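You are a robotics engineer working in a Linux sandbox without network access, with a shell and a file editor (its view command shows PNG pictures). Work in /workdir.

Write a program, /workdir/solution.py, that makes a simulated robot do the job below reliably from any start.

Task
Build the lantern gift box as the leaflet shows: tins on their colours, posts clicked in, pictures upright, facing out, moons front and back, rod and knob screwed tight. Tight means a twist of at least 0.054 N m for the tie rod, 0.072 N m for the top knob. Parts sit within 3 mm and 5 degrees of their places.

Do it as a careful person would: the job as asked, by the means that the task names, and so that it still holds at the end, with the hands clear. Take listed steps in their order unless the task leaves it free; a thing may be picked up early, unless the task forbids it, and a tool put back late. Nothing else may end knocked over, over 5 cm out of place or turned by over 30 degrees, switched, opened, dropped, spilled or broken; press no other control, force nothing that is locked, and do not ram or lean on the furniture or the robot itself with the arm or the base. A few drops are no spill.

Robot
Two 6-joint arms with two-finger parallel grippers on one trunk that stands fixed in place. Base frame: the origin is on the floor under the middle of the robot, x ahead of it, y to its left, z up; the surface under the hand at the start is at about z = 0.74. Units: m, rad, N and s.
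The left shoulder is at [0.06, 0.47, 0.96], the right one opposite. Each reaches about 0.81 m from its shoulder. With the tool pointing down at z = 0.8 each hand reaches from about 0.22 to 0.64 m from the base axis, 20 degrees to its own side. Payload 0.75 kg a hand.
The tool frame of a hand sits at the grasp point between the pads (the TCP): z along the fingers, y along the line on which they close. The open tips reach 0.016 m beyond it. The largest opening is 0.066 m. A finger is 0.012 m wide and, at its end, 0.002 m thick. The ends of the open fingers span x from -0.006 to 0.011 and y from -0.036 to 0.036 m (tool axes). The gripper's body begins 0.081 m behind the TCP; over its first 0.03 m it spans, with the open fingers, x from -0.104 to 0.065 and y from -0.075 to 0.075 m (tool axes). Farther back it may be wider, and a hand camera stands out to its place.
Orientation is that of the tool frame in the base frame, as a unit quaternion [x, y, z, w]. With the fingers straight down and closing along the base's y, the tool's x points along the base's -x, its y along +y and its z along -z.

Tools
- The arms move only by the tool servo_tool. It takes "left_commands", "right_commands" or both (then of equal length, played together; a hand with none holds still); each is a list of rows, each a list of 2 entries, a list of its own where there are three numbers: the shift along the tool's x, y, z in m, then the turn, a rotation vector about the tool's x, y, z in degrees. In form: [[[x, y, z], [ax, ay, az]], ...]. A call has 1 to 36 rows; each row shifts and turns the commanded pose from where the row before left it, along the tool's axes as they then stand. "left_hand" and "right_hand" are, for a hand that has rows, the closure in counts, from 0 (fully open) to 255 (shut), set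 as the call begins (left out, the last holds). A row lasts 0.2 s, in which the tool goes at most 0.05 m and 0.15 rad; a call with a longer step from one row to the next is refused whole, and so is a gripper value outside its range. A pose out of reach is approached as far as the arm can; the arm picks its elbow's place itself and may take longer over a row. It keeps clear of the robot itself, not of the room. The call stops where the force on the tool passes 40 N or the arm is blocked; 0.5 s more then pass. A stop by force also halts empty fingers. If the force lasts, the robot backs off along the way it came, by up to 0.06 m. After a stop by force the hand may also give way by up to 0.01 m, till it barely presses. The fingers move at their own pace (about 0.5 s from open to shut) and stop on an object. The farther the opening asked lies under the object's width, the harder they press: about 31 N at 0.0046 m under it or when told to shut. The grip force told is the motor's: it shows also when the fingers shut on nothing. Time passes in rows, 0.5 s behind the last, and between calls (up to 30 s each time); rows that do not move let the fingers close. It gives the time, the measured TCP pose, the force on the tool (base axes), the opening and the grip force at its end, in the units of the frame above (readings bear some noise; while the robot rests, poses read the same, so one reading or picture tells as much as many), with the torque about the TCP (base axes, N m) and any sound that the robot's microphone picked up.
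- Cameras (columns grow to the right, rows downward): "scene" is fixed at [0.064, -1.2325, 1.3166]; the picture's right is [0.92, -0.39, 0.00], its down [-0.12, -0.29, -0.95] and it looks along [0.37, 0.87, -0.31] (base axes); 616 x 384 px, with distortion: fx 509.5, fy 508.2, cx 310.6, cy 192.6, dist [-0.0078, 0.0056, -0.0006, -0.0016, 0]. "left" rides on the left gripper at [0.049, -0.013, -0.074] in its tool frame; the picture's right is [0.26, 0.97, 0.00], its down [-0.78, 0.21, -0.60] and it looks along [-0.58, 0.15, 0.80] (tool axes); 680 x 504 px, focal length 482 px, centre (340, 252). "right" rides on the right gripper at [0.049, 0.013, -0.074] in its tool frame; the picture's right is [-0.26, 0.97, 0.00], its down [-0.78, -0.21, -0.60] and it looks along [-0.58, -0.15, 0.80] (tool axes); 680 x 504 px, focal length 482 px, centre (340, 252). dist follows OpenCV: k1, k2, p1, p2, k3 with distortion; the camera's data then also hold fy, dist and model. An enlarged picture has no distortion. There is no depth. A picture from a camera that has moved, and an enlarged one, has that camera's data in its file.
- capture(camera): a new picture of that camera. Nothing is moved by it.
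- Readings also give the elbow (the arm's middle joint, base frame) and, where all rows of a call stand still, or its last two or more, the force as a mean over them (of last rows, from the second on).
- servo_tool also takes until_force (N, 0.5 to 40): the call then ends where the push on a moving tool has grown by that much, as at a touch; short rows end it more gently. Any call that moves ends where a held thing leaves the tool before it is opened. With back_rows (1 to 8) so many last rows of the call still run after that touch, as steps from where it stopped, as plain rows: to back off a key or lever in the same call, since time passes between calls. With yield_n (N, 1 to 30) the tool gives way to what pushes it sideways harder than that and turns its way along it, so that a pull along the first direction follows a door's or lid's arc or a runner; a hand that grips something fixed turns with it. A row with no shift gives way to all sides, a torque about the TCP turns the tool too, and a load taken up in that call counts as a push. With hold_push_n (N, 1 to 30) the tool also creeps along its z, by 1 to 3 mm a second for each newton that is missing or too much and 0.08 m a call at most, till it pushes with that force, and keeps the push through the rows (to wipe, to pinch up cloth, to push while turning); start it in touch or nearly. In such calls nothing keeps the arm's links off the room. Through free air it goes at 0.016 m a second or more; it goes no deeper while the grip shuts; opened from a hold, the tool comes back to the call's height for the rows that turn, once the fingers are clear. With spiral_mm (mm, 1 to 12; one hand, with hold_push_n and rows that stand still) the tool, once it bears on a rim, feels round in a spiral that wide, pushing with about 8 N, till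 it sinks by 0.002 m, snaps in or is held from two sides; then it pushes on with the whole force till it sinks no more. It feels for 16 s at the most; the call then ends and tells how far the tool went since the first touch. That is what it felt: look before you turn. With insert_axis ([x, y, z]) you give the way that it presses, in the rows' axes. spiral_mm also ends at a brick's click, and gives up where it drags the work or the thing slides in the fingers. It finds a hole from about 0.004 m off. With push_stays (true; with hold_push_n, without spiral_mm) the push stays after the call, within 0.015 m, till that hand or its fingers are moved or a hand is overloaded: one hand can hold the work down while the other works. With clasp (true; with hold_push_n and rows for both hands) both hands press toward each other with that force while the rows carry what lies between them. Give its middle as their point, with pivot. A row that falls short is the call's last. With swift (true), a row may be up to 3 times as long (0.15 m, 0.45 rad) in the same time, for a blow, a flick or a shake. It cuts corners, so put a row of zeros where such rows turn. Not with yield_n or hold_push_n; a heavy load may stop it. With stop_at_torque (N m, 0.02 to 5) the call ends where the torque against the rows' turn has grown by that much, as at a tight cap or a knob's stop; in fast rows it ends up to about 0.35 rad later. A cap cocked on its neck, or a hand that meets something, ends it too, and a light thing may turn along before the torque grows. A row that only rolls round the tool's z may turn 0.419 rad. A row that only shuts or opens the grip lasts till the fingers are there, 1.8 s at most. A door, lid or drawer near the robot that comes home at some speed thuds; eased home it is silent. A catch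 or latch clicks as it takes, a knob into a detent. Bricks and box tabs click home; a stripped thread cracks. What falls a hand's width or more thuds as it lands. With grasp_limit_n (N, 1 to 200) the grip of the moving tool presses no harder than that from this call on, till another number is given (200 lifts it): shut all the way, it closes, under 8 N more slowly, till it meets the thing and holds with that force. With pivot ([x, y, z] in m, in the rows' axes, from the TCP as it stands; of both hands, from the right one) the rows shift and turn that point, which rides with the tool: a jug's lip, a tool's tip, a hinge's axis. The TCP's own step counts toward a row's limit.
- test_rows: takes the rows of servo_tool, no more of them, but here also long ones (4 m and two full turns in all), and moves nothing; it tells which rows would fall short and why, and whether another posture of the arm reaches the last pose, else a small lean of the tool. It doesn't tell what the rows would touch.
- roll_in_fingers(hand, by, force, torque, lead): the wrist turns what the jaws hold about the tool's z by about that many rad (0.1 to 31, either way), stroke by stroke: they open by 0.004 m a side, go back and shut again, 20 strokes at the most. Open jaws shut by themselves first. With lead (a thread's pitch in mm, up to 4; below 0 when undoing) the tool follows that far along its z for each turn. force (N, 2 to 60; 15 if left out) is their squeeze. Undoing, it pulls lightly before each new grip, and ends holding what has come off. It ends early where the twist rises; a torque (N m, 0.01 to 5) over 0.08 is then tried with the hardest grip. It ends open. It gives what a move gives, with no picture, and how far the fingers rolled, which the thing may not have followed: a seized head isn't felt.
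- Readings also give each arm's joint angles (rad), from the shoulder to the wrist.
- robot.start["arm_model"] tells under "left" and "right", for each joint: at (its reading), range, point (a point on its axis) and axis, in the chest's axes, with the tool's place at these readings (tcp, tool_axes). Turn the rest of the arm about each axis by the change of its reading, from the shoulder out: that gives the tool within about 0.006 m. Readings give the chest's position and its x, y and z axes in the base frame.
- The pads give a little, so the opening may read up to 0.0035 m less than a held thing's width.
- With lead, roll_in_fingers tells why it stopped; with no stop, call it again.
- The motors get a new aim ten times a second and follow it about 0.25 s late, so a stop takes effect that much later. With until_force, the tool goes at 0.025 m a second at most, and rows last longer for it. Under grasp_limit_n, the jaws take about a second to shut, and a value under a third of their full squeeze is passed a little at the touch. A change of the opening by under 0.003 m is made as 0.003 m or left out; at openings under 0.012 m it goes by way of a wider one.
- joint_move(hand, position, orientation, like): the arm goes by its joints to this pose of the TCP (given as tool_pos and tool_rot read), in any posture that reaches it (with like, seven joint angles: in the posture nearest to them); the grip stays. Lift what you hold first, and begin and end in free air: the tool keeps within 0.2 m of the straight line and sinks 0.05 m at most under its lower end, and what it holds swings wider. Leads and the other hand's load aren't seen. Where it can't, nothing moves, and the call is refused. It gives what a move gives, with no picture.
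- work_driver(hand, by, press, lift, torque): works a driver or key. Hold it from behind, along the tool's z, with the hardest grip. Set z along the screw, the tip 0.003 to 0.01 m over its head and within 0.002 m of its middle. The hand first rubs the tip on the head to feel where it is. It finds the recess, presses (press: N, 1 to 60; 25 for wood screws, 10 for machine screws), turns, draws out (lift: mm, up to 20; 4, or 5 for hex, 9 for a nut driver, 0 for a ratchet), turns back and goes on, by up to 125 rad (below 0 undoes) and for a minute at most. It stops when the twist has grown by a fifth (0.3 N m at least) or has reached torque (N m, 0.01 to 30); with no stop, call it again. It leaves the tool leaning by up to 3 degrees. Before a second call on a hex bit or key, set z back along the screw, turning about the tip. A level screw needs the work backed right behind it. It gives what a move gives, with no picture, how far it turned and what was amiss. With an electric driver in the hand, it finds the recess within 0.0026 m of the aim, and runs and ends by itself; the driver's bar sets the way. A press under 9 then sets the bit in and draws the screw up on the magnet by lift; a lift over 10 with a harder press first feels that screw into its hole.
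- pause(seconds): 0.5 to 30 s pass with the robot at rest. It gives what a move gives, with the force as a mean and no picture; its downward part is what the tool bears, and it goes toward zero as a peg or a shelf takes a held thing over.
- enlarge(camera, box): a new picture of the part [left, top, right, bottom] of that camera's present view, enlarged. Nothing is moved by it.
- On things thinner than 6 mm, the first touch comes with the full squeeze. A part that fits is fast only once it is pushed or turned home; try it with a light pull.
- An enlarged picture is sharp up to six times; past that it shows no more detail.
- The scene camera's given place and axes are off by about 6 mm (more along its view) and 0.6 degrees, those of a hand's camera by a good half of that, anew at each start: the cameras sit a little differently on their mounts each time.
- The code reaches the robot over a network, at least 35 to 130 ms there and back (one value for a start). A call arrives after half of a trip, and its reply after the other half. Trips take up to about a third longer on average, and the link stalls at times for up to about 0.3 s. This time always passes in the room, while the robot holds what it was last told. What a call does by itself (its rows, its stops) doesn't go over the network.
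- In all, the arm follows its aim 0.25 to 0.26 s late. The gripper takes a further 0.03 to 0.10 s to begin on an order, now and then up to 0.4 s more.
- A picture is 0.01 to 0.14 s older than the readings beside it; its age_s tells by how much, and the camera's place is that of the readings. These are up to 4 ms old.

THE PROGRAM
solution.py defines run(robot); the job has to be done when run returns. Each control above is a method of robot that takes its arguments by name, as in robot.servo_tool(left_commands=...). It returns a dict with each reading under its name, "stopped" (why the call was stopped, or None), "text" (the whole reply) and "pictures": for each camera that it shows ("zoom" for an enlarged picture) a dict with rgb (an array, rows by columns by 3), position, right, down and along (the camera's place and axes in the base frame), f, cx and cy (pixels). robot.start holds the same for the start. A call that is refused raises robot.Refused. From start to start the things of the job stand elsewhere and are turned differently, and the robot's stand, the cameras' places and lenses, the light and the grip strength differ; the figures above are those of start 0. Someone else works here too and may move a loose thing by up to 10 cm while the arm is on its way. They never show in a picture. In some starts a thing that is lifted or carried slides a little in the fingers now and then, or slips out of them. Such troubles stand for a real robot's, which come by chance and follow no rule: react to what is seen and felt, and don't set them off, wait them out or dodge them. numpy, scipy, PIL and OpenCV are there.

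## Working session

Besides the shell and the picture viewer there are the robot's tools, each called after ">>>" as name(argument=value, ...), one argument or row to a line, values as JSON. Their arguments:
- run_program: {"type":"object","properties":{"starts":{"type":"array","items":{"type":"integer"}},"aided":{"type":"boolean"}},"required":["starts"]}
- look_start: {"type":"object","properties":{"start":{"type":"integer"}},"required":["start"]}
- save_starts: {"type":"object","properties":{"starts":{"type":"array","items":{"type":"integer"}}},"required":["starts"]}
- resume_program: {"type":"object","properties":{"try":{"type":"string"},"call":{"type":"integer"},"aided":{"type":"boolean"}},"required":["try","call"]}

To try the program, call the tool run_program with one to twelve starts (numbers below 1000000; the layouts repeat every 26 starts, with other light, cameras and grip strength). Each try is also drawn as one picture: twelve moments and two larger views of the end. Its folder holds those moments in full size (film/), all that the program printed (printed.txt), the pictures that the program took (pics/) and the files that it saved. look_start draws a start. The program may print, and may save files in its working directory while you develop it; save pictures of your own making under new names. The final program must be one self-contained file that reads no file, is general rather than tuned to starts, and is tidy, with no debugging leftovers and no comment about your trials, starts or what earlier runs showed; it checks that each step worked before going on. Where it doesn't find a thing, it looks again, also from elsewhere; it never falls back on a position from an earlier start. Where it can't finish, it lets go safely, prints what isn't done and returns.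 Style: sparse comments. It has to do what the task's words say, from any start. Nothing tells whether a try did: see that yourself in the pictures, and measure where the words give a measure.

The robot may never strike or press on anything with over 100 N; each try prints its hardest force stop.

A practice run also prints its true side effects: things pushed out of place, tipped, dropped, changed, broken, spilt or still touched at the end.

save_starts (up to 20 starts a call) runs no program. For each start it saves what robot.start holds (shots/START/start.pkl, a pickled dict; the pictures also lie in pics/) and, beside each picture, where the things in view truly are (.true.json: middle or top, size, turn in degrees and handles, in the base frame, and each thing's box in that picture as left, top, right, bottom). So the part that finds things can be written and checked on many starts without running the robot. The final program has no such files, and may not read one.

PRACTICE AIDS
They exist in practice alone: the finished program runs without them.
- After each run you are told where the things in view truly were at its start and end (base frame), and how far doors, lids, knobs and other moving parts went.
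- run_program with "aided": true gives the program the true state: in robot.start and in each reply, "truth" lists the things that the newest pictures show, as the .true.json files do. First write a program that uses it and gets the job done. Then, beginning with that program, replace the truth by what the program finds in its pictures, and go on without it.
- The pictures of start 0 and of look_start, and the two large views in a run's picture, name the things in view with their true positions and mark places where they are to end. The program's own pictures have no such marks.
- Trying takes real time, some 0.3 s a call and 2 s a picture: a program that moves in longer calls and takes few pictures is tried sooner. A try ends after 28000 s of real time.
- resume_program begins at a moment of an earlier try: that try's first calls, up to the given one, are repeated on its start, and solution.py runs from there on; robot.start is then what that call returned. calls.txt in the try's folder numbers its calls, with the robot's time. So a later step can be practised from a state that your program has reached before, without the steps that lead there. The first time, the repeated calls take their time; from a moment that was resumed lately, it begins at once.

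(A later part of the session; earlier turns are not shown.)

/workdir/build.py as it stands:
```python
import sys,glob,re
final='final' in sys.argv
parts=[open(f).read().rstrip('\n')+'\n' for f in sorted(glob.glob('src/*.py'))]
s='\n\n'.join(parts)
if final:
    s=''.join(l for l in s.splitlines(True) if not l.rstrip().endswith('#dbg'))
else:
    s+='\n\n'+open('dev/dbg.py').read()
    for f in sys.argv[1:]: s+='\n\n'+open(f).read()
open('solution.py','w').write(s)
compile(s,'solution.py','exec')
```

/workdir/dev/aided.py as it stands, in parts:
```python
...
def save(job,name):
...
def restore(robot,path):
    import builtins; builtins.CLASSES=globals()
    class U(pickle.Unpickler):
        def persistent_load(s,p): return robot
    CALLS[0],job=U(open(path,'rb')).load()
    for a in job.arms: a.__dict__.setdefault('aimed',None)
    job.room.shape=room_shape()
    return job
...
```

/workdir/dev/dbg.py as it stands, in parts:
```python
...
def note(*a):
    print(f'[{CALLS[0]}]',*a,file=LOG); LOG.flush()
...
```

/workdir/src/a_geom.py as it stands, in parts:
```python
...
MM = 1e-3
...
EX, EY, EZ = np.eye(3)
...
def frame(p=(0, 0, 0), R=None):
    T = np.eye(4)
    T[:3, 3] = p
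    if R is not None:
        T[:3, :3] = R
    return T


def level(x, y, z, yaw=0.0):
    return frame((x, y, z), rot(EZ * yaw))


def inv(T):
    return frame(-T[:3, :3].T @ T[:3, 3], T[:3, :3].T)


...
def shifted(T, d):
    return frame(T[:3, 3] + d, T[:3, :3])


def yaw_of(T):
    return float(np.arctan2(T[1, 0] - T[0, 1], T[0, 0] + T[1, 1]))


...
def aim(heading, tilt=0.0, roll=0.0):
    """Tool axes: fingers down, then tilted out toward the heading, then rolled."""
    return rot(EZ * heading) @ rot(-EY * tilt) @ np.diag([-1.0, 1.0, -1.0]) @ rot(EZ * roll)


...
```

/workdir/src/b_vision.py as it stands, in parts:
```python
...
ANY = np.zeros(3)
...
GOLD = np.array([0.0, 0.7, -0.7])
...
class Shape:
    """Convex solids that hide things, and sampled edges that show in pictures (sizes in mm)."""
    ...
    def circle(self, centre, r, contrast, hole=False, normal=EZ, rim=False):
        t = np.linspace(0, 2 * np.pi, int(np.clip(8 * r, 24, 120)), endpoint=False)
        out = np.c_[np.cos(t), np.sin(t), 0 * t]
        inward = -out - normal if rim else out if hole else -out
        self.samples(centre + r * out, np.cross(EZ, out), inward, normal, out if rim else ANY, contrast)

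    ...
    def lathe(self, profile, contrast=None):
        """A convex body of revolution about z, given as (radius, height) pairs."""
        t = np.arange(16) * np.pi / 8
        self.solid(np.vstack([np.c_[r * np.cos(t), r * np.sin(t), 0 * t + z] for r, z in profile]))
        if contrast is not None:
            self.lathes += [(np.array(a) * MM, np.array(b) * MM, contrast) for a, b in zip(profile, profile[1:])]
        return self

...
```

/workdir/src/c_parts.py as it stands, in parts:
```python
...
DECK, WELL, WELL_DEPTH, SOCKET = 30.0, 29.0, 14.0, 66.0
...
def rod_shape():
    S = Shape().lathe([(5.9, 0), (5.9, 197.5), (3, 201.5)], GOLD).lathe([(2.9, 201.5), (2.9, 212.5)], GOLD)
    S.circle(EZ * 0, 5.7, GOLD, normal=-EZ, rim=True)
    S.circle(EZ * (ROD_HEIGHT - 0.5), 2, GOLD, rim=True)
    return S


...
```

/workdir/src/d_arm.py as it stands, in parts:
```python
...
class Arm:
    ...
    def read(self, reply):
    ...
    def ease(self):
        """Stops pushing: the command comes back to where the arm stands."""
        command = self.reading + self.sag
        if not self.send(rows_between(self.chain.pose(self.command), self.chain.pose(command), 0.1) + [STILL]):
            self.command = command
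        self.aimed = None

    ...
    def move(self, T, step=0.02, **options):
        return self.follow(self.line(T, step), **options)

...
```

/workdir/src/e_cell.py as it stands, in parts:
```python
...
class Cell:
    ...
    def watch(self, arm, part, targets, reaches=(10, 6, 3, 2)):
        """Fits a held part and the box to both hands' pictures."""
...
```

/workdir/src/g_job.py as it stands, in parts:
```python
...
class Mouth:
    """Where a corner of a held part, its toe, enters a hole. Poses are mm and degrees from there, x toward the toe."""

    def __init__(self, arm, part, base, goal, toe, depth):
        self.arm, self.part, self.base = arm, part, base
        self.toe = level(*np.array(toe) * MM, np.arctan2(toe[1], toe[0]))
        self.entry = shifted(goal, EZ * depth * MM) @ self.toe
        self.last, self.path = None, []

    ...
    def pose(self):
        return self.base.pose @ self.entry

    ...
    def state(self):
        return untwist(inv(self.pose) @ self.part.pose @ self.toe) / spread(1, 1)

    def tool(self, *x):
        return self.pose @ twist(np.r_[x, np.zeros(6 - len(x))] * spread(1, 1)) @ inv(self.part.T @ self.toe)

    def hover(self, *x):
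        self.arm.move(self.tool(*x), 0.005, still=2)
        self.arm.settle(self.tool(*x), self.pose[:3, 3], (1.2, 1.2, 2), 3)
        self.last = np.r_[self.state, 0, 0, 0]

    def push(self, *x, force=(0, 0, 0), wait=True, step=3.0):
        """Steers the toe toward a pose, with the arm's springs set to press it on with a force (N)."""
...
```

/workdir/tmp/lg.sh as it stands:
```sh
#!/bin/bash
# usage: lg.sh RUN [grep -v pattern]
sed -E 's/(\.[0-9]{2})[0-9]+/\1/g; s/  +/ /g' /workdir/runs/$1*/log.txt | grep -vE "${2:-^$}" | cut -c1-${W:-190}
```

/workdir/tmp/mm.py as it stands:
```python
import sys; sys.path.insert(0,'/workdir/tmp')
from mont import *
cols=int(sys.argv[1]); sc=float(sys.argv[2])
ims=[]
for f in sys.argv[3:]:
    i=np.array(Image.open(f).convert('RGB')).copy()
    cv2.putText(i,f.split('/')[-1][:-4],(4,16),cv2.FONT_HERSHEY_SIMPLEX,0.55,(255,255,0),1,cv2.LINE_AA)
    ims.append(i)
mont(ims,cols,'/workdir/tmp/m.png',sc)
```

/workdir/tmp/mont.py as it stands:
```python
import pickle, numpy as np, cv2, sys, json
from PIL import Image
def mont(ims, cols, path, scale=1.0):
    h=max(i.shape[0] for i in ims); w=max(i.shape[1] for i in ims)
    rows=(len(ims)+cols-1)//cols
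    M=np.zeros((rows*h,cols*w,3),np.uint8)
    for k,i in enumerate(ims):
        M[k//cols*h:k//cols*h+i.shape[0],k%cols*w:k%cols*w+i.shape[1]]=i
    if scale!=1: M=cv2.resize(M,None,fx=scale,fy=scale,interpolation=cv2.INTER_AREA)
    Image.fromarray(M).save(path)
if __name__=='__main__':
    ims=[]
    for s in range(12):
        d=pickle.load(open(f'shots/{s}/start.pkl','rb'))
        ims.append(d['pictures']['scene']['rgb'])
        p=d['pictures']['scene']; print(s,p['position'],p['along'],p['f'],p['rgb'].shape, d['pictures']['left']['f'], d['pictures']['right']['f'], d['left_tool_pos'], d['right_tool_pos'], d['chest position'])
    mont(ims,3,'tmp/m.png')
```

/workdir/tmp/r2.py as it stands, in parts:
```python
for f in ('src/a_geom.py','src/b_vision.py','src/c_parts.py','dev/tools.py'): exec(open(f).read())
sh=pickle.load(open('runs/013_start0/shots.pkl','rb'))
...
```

View /workdir/tmp/m.png

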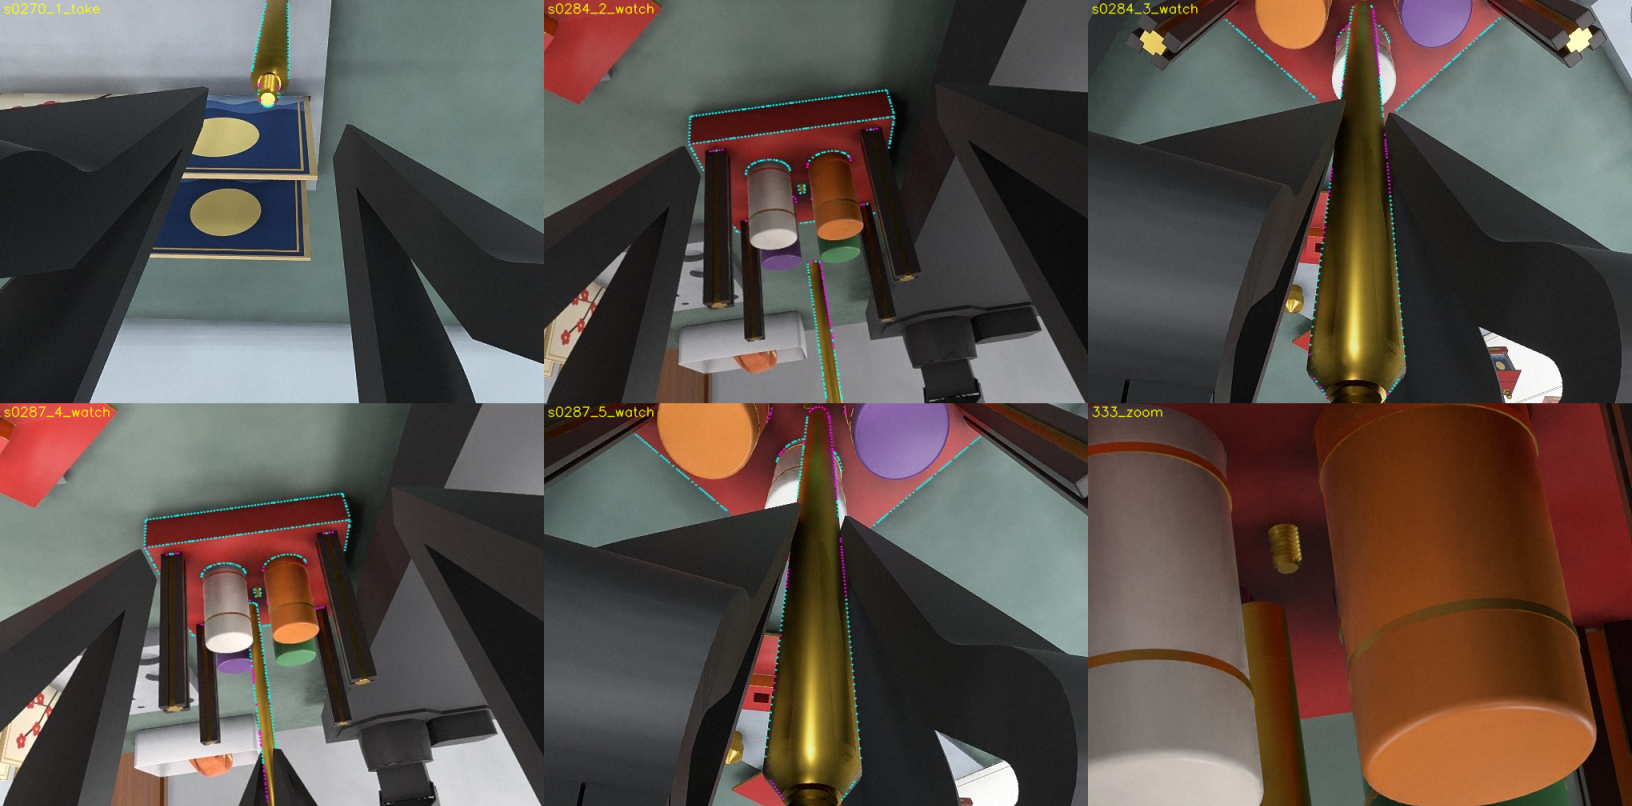

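```bash
cd /workdir && cat > dev/e7.py <<'E'
def run(robot):
    job=restore(robot,'/workdir/runs/024_start0/hover.pkl'); arm=job.left; rod=job.rod; goal=job.goal
    goal=level(0,0,DECK*MM,yaw_of(inv(job.base.pose)@rod.pose))
    m=Mouth(arm,rod,job.base,goal,inv(goal)[:3,:3]@job.base.pose[:3,:3].T@np.array([1e-6,0,0]),9)
    for k,(x,y) in enumerate(((0,0),(0,0),(1.5,0),(-1.5,0),(0,1.5),(0,-1.5),(3,0),(0,0))):
        m.hover(x,y,4); note('hover',m.state)
        m.push(x,y,0,wait=False); m.push(x,y,-1,force=(0,0,-3))
        job.watch(arm,rod,[job.base]); note('   seen',m.state)
        robot.enlarge(camera='right',box=[320,215,365,260]); CALLS[0]+=1
        if k<7: arm.ease(); arm.move(shifted(arm.pose,EZ*.008),.004)
    save(job,'on')
E
python build.py dev/aided.py dev/e7.py
```

```text
(no output)
```

>>> resume_program(
  try="024_start0",
  call=288,
)

```text
start 0: the program ran to its end; ended at 695 s after 73 calls; force stops 0; side effects: lb rod is still touched; picture: runs/025_start0/film.png
truly, at the start (base frame, m): lantern base middle [0.548, -0.011, 0.76], turned -102.0 degrees; tea tin middle [0.447, 0.213, 0.799], turned -90.0 degrees; tea tin middle [0.447, 0.349, 0.799], turned -90.0 degrees; tea tin middle [0.447, 0.145, 0.799], turned -90.0 degrees; tea tin middle [0.447, 0.281, 0.799], turned -90.0 degrees; moon panel middle [0.602, 0.316, 0.815], turned -90.0 degrees; blossom panel middle [0.602, 0.18, 0.815], turned -90.0 degrees; moon panel middle [0.665, 0.316, 0.815], turned -90.0 degrees; blossom panel middle [0.665, 0.18, 0.815], turned -90.0 degrees; large roof middle [0.635, -0.305, 0.775], turned -91.0 degrees; small roof middle [0.428, -0.205, 0.766], turned 127.0 degrees; corner post middle [0.522, 0.3, 0.825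], turned -90.0 degrees; corner post middle [0.522, 0.248, 0.825], turned -90.0 degrees; corner post middle [0.522, 0.196, 0.825], turned -90.0 degrees; corner post middle [0.522, 0.144, 0.825], turned -90.0 degrees; tie rod middle [0.522, 0.352, 0.852], turned -90.0 degrees
truly, at the end (base frame, m): lantern base middle [0.285, -0.002, 0.76], turned -89.0 degrees; tea tin middle [0.256, 0.026, 0.8], turned -133.0 degrees; tea tin middle [0.256, -0.033, 0.8], turned -92.0 degrees; tea tin middle [0.314, -0.031, 0.8], turned -133.0 degrees; tea tin middle [0.314, 0.026, 0.8], turned -135.0 degrees; moon panel middle [0.602, 0.316, 0.815], turned -90.0 degrees; blossom panel middle [0.602, 0.18, 0.815], turned -90.0 degrees; moon panel middle [0.665, 0.316, 0.815], turned -90.0 degrees; blossom panel middle [0.665, 0.18, 0.815], turned -90.0 degrees; large roof middle [0.635, -0.305, 0.775], turned -91.0 degrees; small roof middle [0.428, -0.205, 0.766], turned 127.0 degrees; corner post middle [0.22, -0.069, 0.83], turned 91.0 degrees; corner post middle [0.352, -0.068, 0.83], turned 90.0 degrees; corner post middle [0.218, 0.063, 0.83], turned -90.0 degrees; corner post middle [0.35, 0.064, 0.83], turned -90.0 degrees; tie rod middle [0.284, -0.002, 0.888], turned -134.0 degrees
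```

```bash
cd /workdir && tmp/lg.sh 025 settle; python tmp/mm.py 4 0.5 runs/025_start0/pics/*zoom.png
```

```text
[292] hover [-2.25 0.21 3.86 -0. 0.22 -0.22]
[293] push [ 0. 0. -1. 0. 0. 0.] [ 0. 0. -3.] -> [-0.18 0.2 0.37 -0.06 -0.03 -0.06] [ 0.7 -2.5 7. ]
[295] watch rod [(66, 0.51), (111, 0.68), (223, 0.91), (83, 0.74)] [-0.43 0.04 -0.06 -0.05 -0.9 0. ] [ 0.07 0.59 -0.42 -0.06 0.06 0.03] doubt [0.26 0.37 0.48]
[295] seen [ 0.77 -2.02 0.86 -0.83 -0.61 -0.09]
[300] hover [-0.73 0.09 3.96 0.07 0.25 -0.13]
[301] push [ 0. 0. -1. 0. 0. 0.] [ 0. 0. -3.] -> [-0.02 -0.93 -1.97 0.01 0.11 -0.14] [1.1 2.6 7.8]
[303] watch rod [(78, 0.63), (87, 0.54), (213, 0.90), (92, 0.77)] [ 0.59 -0.05 -0.02 -0.13 -0.59 -0. ] [ 0.04 -0.18 0.41 -0.04 0.05 0. ] doubt [0.31 0.5 0.45]
[303] seen [ 0.92 -1.57 -2.35 -0.42 -0.29 -0.14]
[310] hover [ 1.26 -0.48 6.04 -0.07 -0.01 -0.17]
[311] push [ 1.5 0. -1. 0. 0. 0. ] [ 0. 0. -3.] -> [ 2.17 -3.15 0.4 -0.51 -0.2 -0.18] [-0.5 1.7 4.2]
[313] watch rod [(82, 0.65), (86, 0.53), (220, 0.92), (99, 0.85)] [ 0.36 -0.02 0.07 0.09 0.86 0. ] [-1.15 -0.83 0.15 -0.06 0.06 -0.03] doubt [0.27 0.43 0.42]
[313] seen [ 1.41 -2.16 0.21 0.19 0.3 -0.15]
[320] hover [-0.21 -2.45 5.46 -0.4 -0.31 0.05]
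[321] push [-1.5 0. -1. 0. 0. 0. ] [ 0. 0. -3.] -> [-1.56 -2.56 0.28 -0.6 0.15 -0. ] [ 0.4 -2.1 7.4]
[323] watch rod [(72, 0.57), (93, 0.57), (216, 0.91), (92, 0.8)] [-0.41 0.04 -0.17 -0.06 -1.3 0. ] [ 0.26 0.02 -0.15 -0.06 0.04 0.06] doubt [0.33 0.49 0.44]
[323] seen [ 0.56 -5.52 0.63 -1.67 -0.57 -0.06]
[329] hover [ 0.67 1.13 3.88 -0.15 -0.07 0.22]
[330] push [ 0. 1.5 -1. 0. 0. 0. ] [ 0. 0. -3.] -> [ 0.66 0.77 0.72 -0.15 -0.2 -0.2 ] [ 0.2 -0.4 8.1]
[332] watch rod [(60, 0.50), (98, 0.62), (215, 0.91), (89, 0.78)] [-0.08 0. 0.02 0.06 0.16 0. ] [-0.05 0.09 0.17 -0.04 0.05 0.02] doubt [0.27 0.36 0.33]
[332] seen [ 0.28 0.95 0.52 -0.05 -0.04 -0.21]
[339] hover [-0.63 -0.26 1.58 0.14 -0.04 0.04]
[340] push [ 0. -1.5 -1. 0. 0. 0. ] [ 0. 0. -3.] -> [-1.95 -1.7 0.31 -0.29 0.09 0.02] [ 2.9 -8.2 8.9]
[342] watch rod [(42, 0.34), (98, 0.62), (218, 0.90), (86, 0.74)] [-0.13 0.01 -0.1 0. -0.46 0. ] [-0. 0.06 -0.29 -0.08 0.02 -0.04] doubt [0.38 0.48 0.42]
[342] seen [-1.33 -2.87 0.69 -0.66 -0.19 0.07]
[349] hover [ 2.42 -0.45 3.38 -0. 0.14 0.19]
[350] push [ 3. 0. -1. 0. 0. 0.] [ 0. 0. -3.] -> [ 3.83 0.19 0.48 0.03 -0.11 0.21] [ 2.2 -4.6 7.5]
[352] watch rod [(79, 0.65), (95, 0.59), (219, 0.90), (84, 0.76)] [ 0.32 -0. 0.12 0.12 0.83 0. ] [-0.05 0.24 -0.46 -0.07 0.05 0.01] doubt [0.24 0.31 0.43]
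[352] seen [2.02 2.13 0.85 0.65 0.43 0.2 ]
[357] hover [-0.64 0.45 4.19 0.03 -0.07 0.12]
[358] push [ 0. 0. -1. 0. 0. 0.] [ 0. 0. -3.] -> [-1.63 0.04 0.85 0.07 0.14 0.13] [-0.1 -1.6 6.2]
[360] watch rod [(59, 0.46), (101, 0.63), (219, 0.91), (99, 0.84)] [-0.21 0.02 -0.1 -0.04 -0.73 -0. ] [-0.06 -0.25 0.33 -0.04 0.04 -0.01] doubt [0.3 0.41 0.35]
[360] seen [-0.15 -1.78 0.62 -0.52 -0.24 0.14]
[361] SAVED on real 68
```

View /workdir/tmp/m.png

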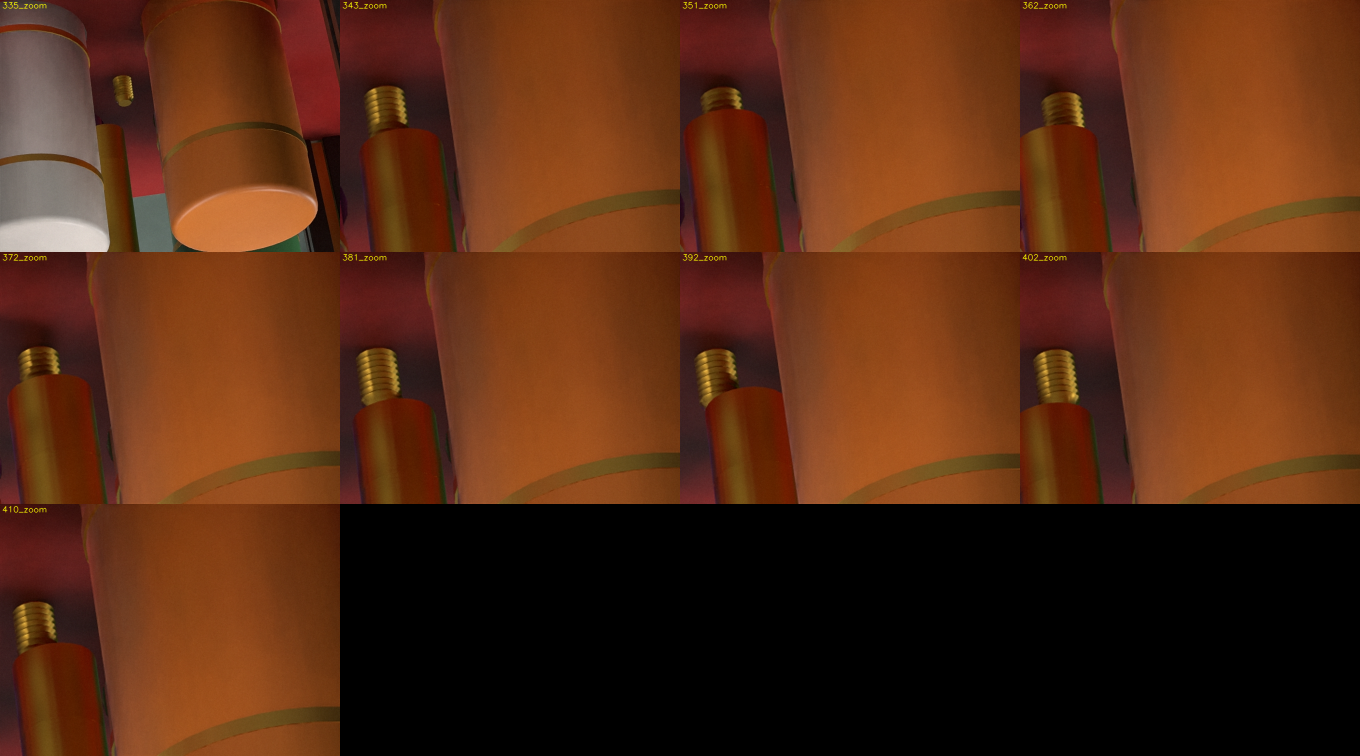

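```bash
cd /workdir && python - <<'E'
s=open('src/c_parts.py').read()
s=s.replace("S = Shape().lathe([(5.9, 0), (5.9, 197.5), (3, 201.5)], GOLD).lathe([(2.9, 201.5), (2.9, 212.5)], GOLD)\n    S.circle(EZ * 0, 5.7, GOLD,","S = Shape().lathe([(5.9, 0), (5.9, 197.5), (3, 201.5)], ANY).lathe([(2.9, 201.5), (2.9, 212.5)], GOLD)\n    S.circle(EZ * 0, 5.7, ANY,")
open('src/c_parts.py','w').write(s)
s=open('src/g_job.py').read()
s=s.replace('''    def __init__(self, arm, part, base, goal, toe, depth):''','''    def __init__(self, arm, part, base, goal, toe, depth, heading=None):''')
s=s.replace("np.arctan2(toe[1], toe[0]))","np.arctan2(toe[1], toe[0]) if heading is None else heading)")
open('src/g_job.py','w').write(s)
E
cat > dev/e7.py <<'E'
def run(robot):
    job=restore(robot,'/workdir/runs/024_start0/hover.pkl'); arm=job.left; rod=job.rod; rod.shape=rod_shape()
    G=inv(rod.T); h=yaw_of(G@frame(R=aim(0).T))
    goal=level(0,0,DECK*MM,np.pi/2-h)
    m=Mouth(arm,rod,job.base,goal,(0,0,0),9.5,h); note(m.pose[:3,0],m.tool(0)[:3,1])
    m.hover(0,0,10)
    for k in range(6):
        job.watch(arm,rod,[job.base])
        m.hover(0,0,3); note('hover',m.state)
        m.push(0,0,0,wait=False); s=m.push(0,0,-.5,force=(0,0,-2))
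        for n,x in enumerate((0,.8,1.6,0,-.8,-1.6)):
            if s[2]<-1.3: break
            y=(-1)**n
            s=m.push(x,2.5*y,-1,force=(0,.7*y,-2),step=1.5)
        m.push(0,0,-2.5,force=(0,0,-2))
        job.watch(arm,rod,[job.base]); note('   seen',m.state)
        robot.enlarge(camera='right',box=[305,215,350,260]); CALLS[0]+=1
        if k>=3 and m.state[2]<-1.5: break
        arm.ease(); arm.move(shifted(arm.pose,EZ*.008),.004,still=2)
    save(job,'on')
E
python build.py dev/aided.py dev/e7.py
```

```text
(no output)
```

>>> resume_program(
  try="024_start0",
  call=288,
)

```text
start 0: the program ran to its end; ended at 694 s after 64 calls; force stops 0; side effects: lb rod is still touched; picture: runs/026_start0/film.png
truly, at the start (base frame, m): lantern base middle [0.548, -0.011, 0.76], turned -102.0 degrees; tea tin middle [0.447, 0.213, 0.799], turned -90.0 degrees; tea tin middle [0.447, 0.349, 0.799], turned -90.0 degrees; tea tin middle [0.447, 0.145, 0.799], turned -90.0 degrees; tea tin middle [0.447, 0.281, 0.799], turned -90.0 degrees; moon panel middle [0.602, 0.316, 0.815], turned -90.0 degrees; blossom panel middle [0.602, 0.18, 0.815], turned -90.0 degrees; moon panel middle [0.665, 0.316, 0.815], turned -90.0 degrees; blossom panel middle [0.665, 0.18, 0.815], turned -90.0 degrees; large roof middle [0.635, -0.305, 0.775], turned -91.0 degrees; small roof middle [0.428, -0.205, 0.766], turned 127.0 degrees; corner post middle [0.522, 0.3, 0.825], turned -90.0 degrees; corner post middle [0.522, 0.248, 0.825], turned -90.0 degrees; corner post middle [0.522, 0.196, 0.825], turned -90.0 degrees; corner post middle [0.522, 0.144, 0.825], turned -90.0 degrees; tie rod middle [0.522, 0.352, 0.852], turned -90.0 degrees
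truly, at the end (base frame, m): lantern base middle [0.285, 0.002, 0.76], turned -88.0 degrees; tea tin middle [0.256, 0.029, 0.8], turned -132.0 degrees; tea tin middle [0.257, -0.029, 0.8], turned -91.0 degrees; tea tin middle [0.315, -0.026, 0.8], turned -132.0 degrees; tea tin middle [0.314, 0.031, 0.8], turned -134.0 degrees; moon panel middle [0.602, 0.316, 0.815], turned -90.0 degrees; blossom panel middle [0.602, 0.18, 0.815], turned -90.0 degrees; moon panel middle [0.665, 0.316, 0.815], turned -90.0 degrees; blossom panel middle [0.665, 0.18, 0.815], turned -90.0 degrees; large roof middle [0.635, -0.305, 0.775], turned -91.0 degrees; small roof middle [0.428, -0.205, 0.766], turned 127.0 degrees; corner post middle [0.221, -0.066, 0.83], turned 92.0 degrees; corner post middle [0.353, -0.063, 0.83], turned 91.0 degrees; corner post middle [0.217, 0.066, 0.83], turned -89.0 degrees; corner post middle [0.349, 0.069, 0.83], turned -89.0 degrees; tie rod middle [0.285, 0.002, 0.885], turned -74.0 degrees
```

```bash
cd /workdir && tmp/lg.sh 026 settle; python tmp/mm.py 4 0.5 runs/026_start0/pics/*zoom.png
```

```text
[288] [1. 0.01 0. ] [-0.01 1. -0. ]
[295] watch rod [(90, 0.86), (141, 0.87), (218, 0.90), (106, 0.82)] [ 0.66 -0.17 -0.38 0.01 0.3 -0. ] [-0.38 -0.1 -0.2 -0.01 0.06 -0.01] doubt [0.24 0.2 0.24]
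[297] hover [ 0.09 0.38 1.31 -0.02 -0.13 -0.01]
[298] push [ 0. 0. -0.5 0. 0. 0. ] [ 0. 0. -2.] -> [-2.56 1.74 0.78 0.26 0.32 -0.28] [-3.1 7.7 2.5]
[299] push [ 0. 2.5 -1. 0. 0. 0. ] [ 0. 0.7 -2. ] -> [-1.76 3. 0.44 0.25 0.11 -0.56] [ 3.6 -10.1 2.9]
[300] push [ 0.8 -2.5 -1. 0. 0. 0. ] [ 0. -0.7 -2. ] -> [-1.09 -2.06 0.59 0.07 0.35 -0.45] [-4. 10.2 0.8]
[301] push [ 1.6 2.5 -1. 0. 0. 0. ] [ 0. 0.7 -2. ] -> [ 0.03 1.89 0.29 0.17 -0.04 -0.51] [ 4. -11.1 2.9]
[302] push [ 0. -2.5 -1. 0. 0. 0. ] [ 0. -0.7 -2. ] -> [ 0.16 -5.79 0.01 -0.37 0.02 -0.17] [ 2.2 -1.6 5.2]
[303] push [-0.8 2.5 -1. 0. 0. 0. ] [ 0. 0.7 -2. ] -> [-2.18 2.43 0.12 0.15 0.2 -0.35] [ 4.6 -11.5 1.9]
[304] push [-1.6 -2.5 -1. 0. 0. 0. ] [ 0. -0.7 -2. ] -> [-2.42 -1.16 -0.02 0.21 0.31 0.04] [-4.6 11.3 0. ]
[305] push [ 0. 0. -2.5 0. 0. 0. ] [ 0. 0. -2.] -> [-2.18 -0.5 -0.3 -0.08 0.1 -0.48] [ 4.3 -10.3 3.9]
[307] watch rod [(81, 0.91), (136, 0.88), (220, 0.90), (105, 0.77)] [-0.06 -0.05 -0.8 -0.37 0.25 0. ] [ 0.06 0.22 -0. -0.02 0.04 0. ] doubt [0.29 0.19 0.22]
[307] seen [-3.01 0.45 0.52 0.31 0.34 -0.49]
[312] watch rod [(77, 0.83), (141, 0.88), (225, 0.91), (105, 0.82)] [ 0.02 0.03 0. 0.25 -0.02 -0. ] [-0.28 -0.04 0.09 -0. 0.04 0.02] doubt [0.28 0.2 0.25]
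[316] hover [ 0.09 -0.86 3.86 -0.17 0.09 0.19]
[317] push [ 0. 0. -0.5 0. 0. 0. ] [ 0. 0. -2.] -> [ 2.15 -3.11 0.74 -0.61 -0.3 -0.14] [-1.1 0.9 2.6]
[318] push [ 0. 2.5 -1. 0. 0. 0. ] [ 0. 0.7 -2. ] -> [ 2.67 0.39 0.46 -0.28 -0.5 -0.29] [ 4.4 -9.3 0.4]
[319] push [ 0.8 -2.5 -1. 0. 0. 0. ] [ 0. -0.7 -2. ] -> [ 1.65 -2.73 0.59 -0.31 -0.08 -0.1 ] [-4.3 10.1 -0.9]
[320] push [ 1.6 2.5 -1. 0. 0. 0. ] [ 0. 0.7 -2. ] -> [ 2.75 0.61 0.25 -0.25 -0.35 -0.4 ] [ 2.7 -8.7 0.3]
[321] push [ 0. -2.5 -1. 0. 0. 0. ] [ 0. -0.7 -2. ] -> [ 2.61 -4.87 0.16 -0.64 -0.33 0. ] [-3.8 11. 0.8]
[322] push [-0.8 2.5 -1. 0. 0. 0. ] [ 0. 0.7 -2. ] -> [ 0.84 1.8 0.05 -0.1 -0.28 -0.13] [ 3.3 -9.7 0.8]
[323] push [-1.6 -2.5 -1. 0. 0. 0. ] [ 0. -0.7 -2. ] -> [-0.38 -0.81 -2.54 -0.02 -0.03 0.18] [-4.3 12.6 -2.1]
[324] push [ 0. 0. -2.5 0. 0. 0. ] [ 0. 0. -2.] -> [-0.01 -0.62 -2.84 -0.04 -0.03 -0.19] [ 4.5 -11. 1.2]
[326] watch rod [(95, 0.93), (134, 0.87), (221, 0.90), (103, 0.76)] [-0.09 0.01 -0.49 -0.07 -0.02 0. ] [ 0.44 0.04 -0.01 -0. 0.04 -0.02] doubt [0.26 0.19 0.23]
[326] seen [ 0.09 0.03 -2.34 0.04 -0.05 -0.17]
[331] watch rod [(93, 0.91), (139, 0.90), (218, 0.88), (109, 0.81)] [-0.01 0.04 0.03 0.34 -0.06 -0. ] [-0.45 -0.43 -0.45 -0.04 0.05 -0. ] doubt [0.25 0.19 0.23]
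[334] hover [-0.53 -0.8 2.65 -0.02 0.19 -0.11]
[335] push [ 0. 0. -0.5 0. 0. 0. ] [ 0. 0. -2.] -> [ 0.25 -0.12 -1.98 0. 0.03 0.1 ] [-1.4 1.8 4.2]
[336] push [ 0. 0. -2.5 0. 0. 0. ] [ 0. 0. -2.] -> [ 0.59 -0.43 -2.09 -0.05 -0.02 0.22] [ 1.5 -3.5 8.1]
[338] watch rod [(96, 0.93), (144, 0.92), (221, 0.90), (105, 0.77)] [-0.01 0. 0.06 -0.02 -0.02 0. ] [ 0.32 0.63 0.28 -0.02 0.03 0.1 ] doubt [0.27 0.18 0.22]
[338] seen [ 0.03 -0.06 -2.44 -0.01 -0.03 0.12]
[343] watch rod [(99, 0.94), (151, 0.94), (226, 0.91), (106, 0.79)] [ 0.09 0.07 0.04 0.49 -0.37 -0. ] [-3.2 -1.74 0.11 -0.05 0.08 -0.1 ] doubt [0.23 0.19 0.22]
[346] hover [ 0.66 -0.53 4.39 -0.08 -0.19 -0.12]
[347] push [ 0. 0. -0.5 0. 0. 0. ] [ 0. 0. -2.] -> [-1.12 -0.44 0.11 -0.04 0.15 -0.06] [-0.1 0.2 1.6]
[348] push [ 0. 2.5 -1. 0. 0. 0. ] [ 0. 0.7 -2. ] -> [ 1.31 1.77 -2.11 -0.26 -0.07 0.19] [ 7.1 -16.3 -0.2]
[349] push [ 0. 0. -2.5 0. 0. 0. ] [ 0. 0. -2.] -> [ 1.41 0.94 -2.35 -0.32 -0.1 0.38] [-2. 9.1 -2.4]
[351] watch rod [(89, 0.87), (144, 0.91), (208, 0.87), (109, 0.78)] [-0.03 -0.04 0.09 -0.24 0.07 -0. ] [-1.67 1.49 -0.05 -0. 0.09 0.96] doubt [0.24 0.17 0.21]
[351] seen [-0.2 -0.14 -2.39 -0.09 0.01 -0.58]
[352] SAVED on real 54
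```

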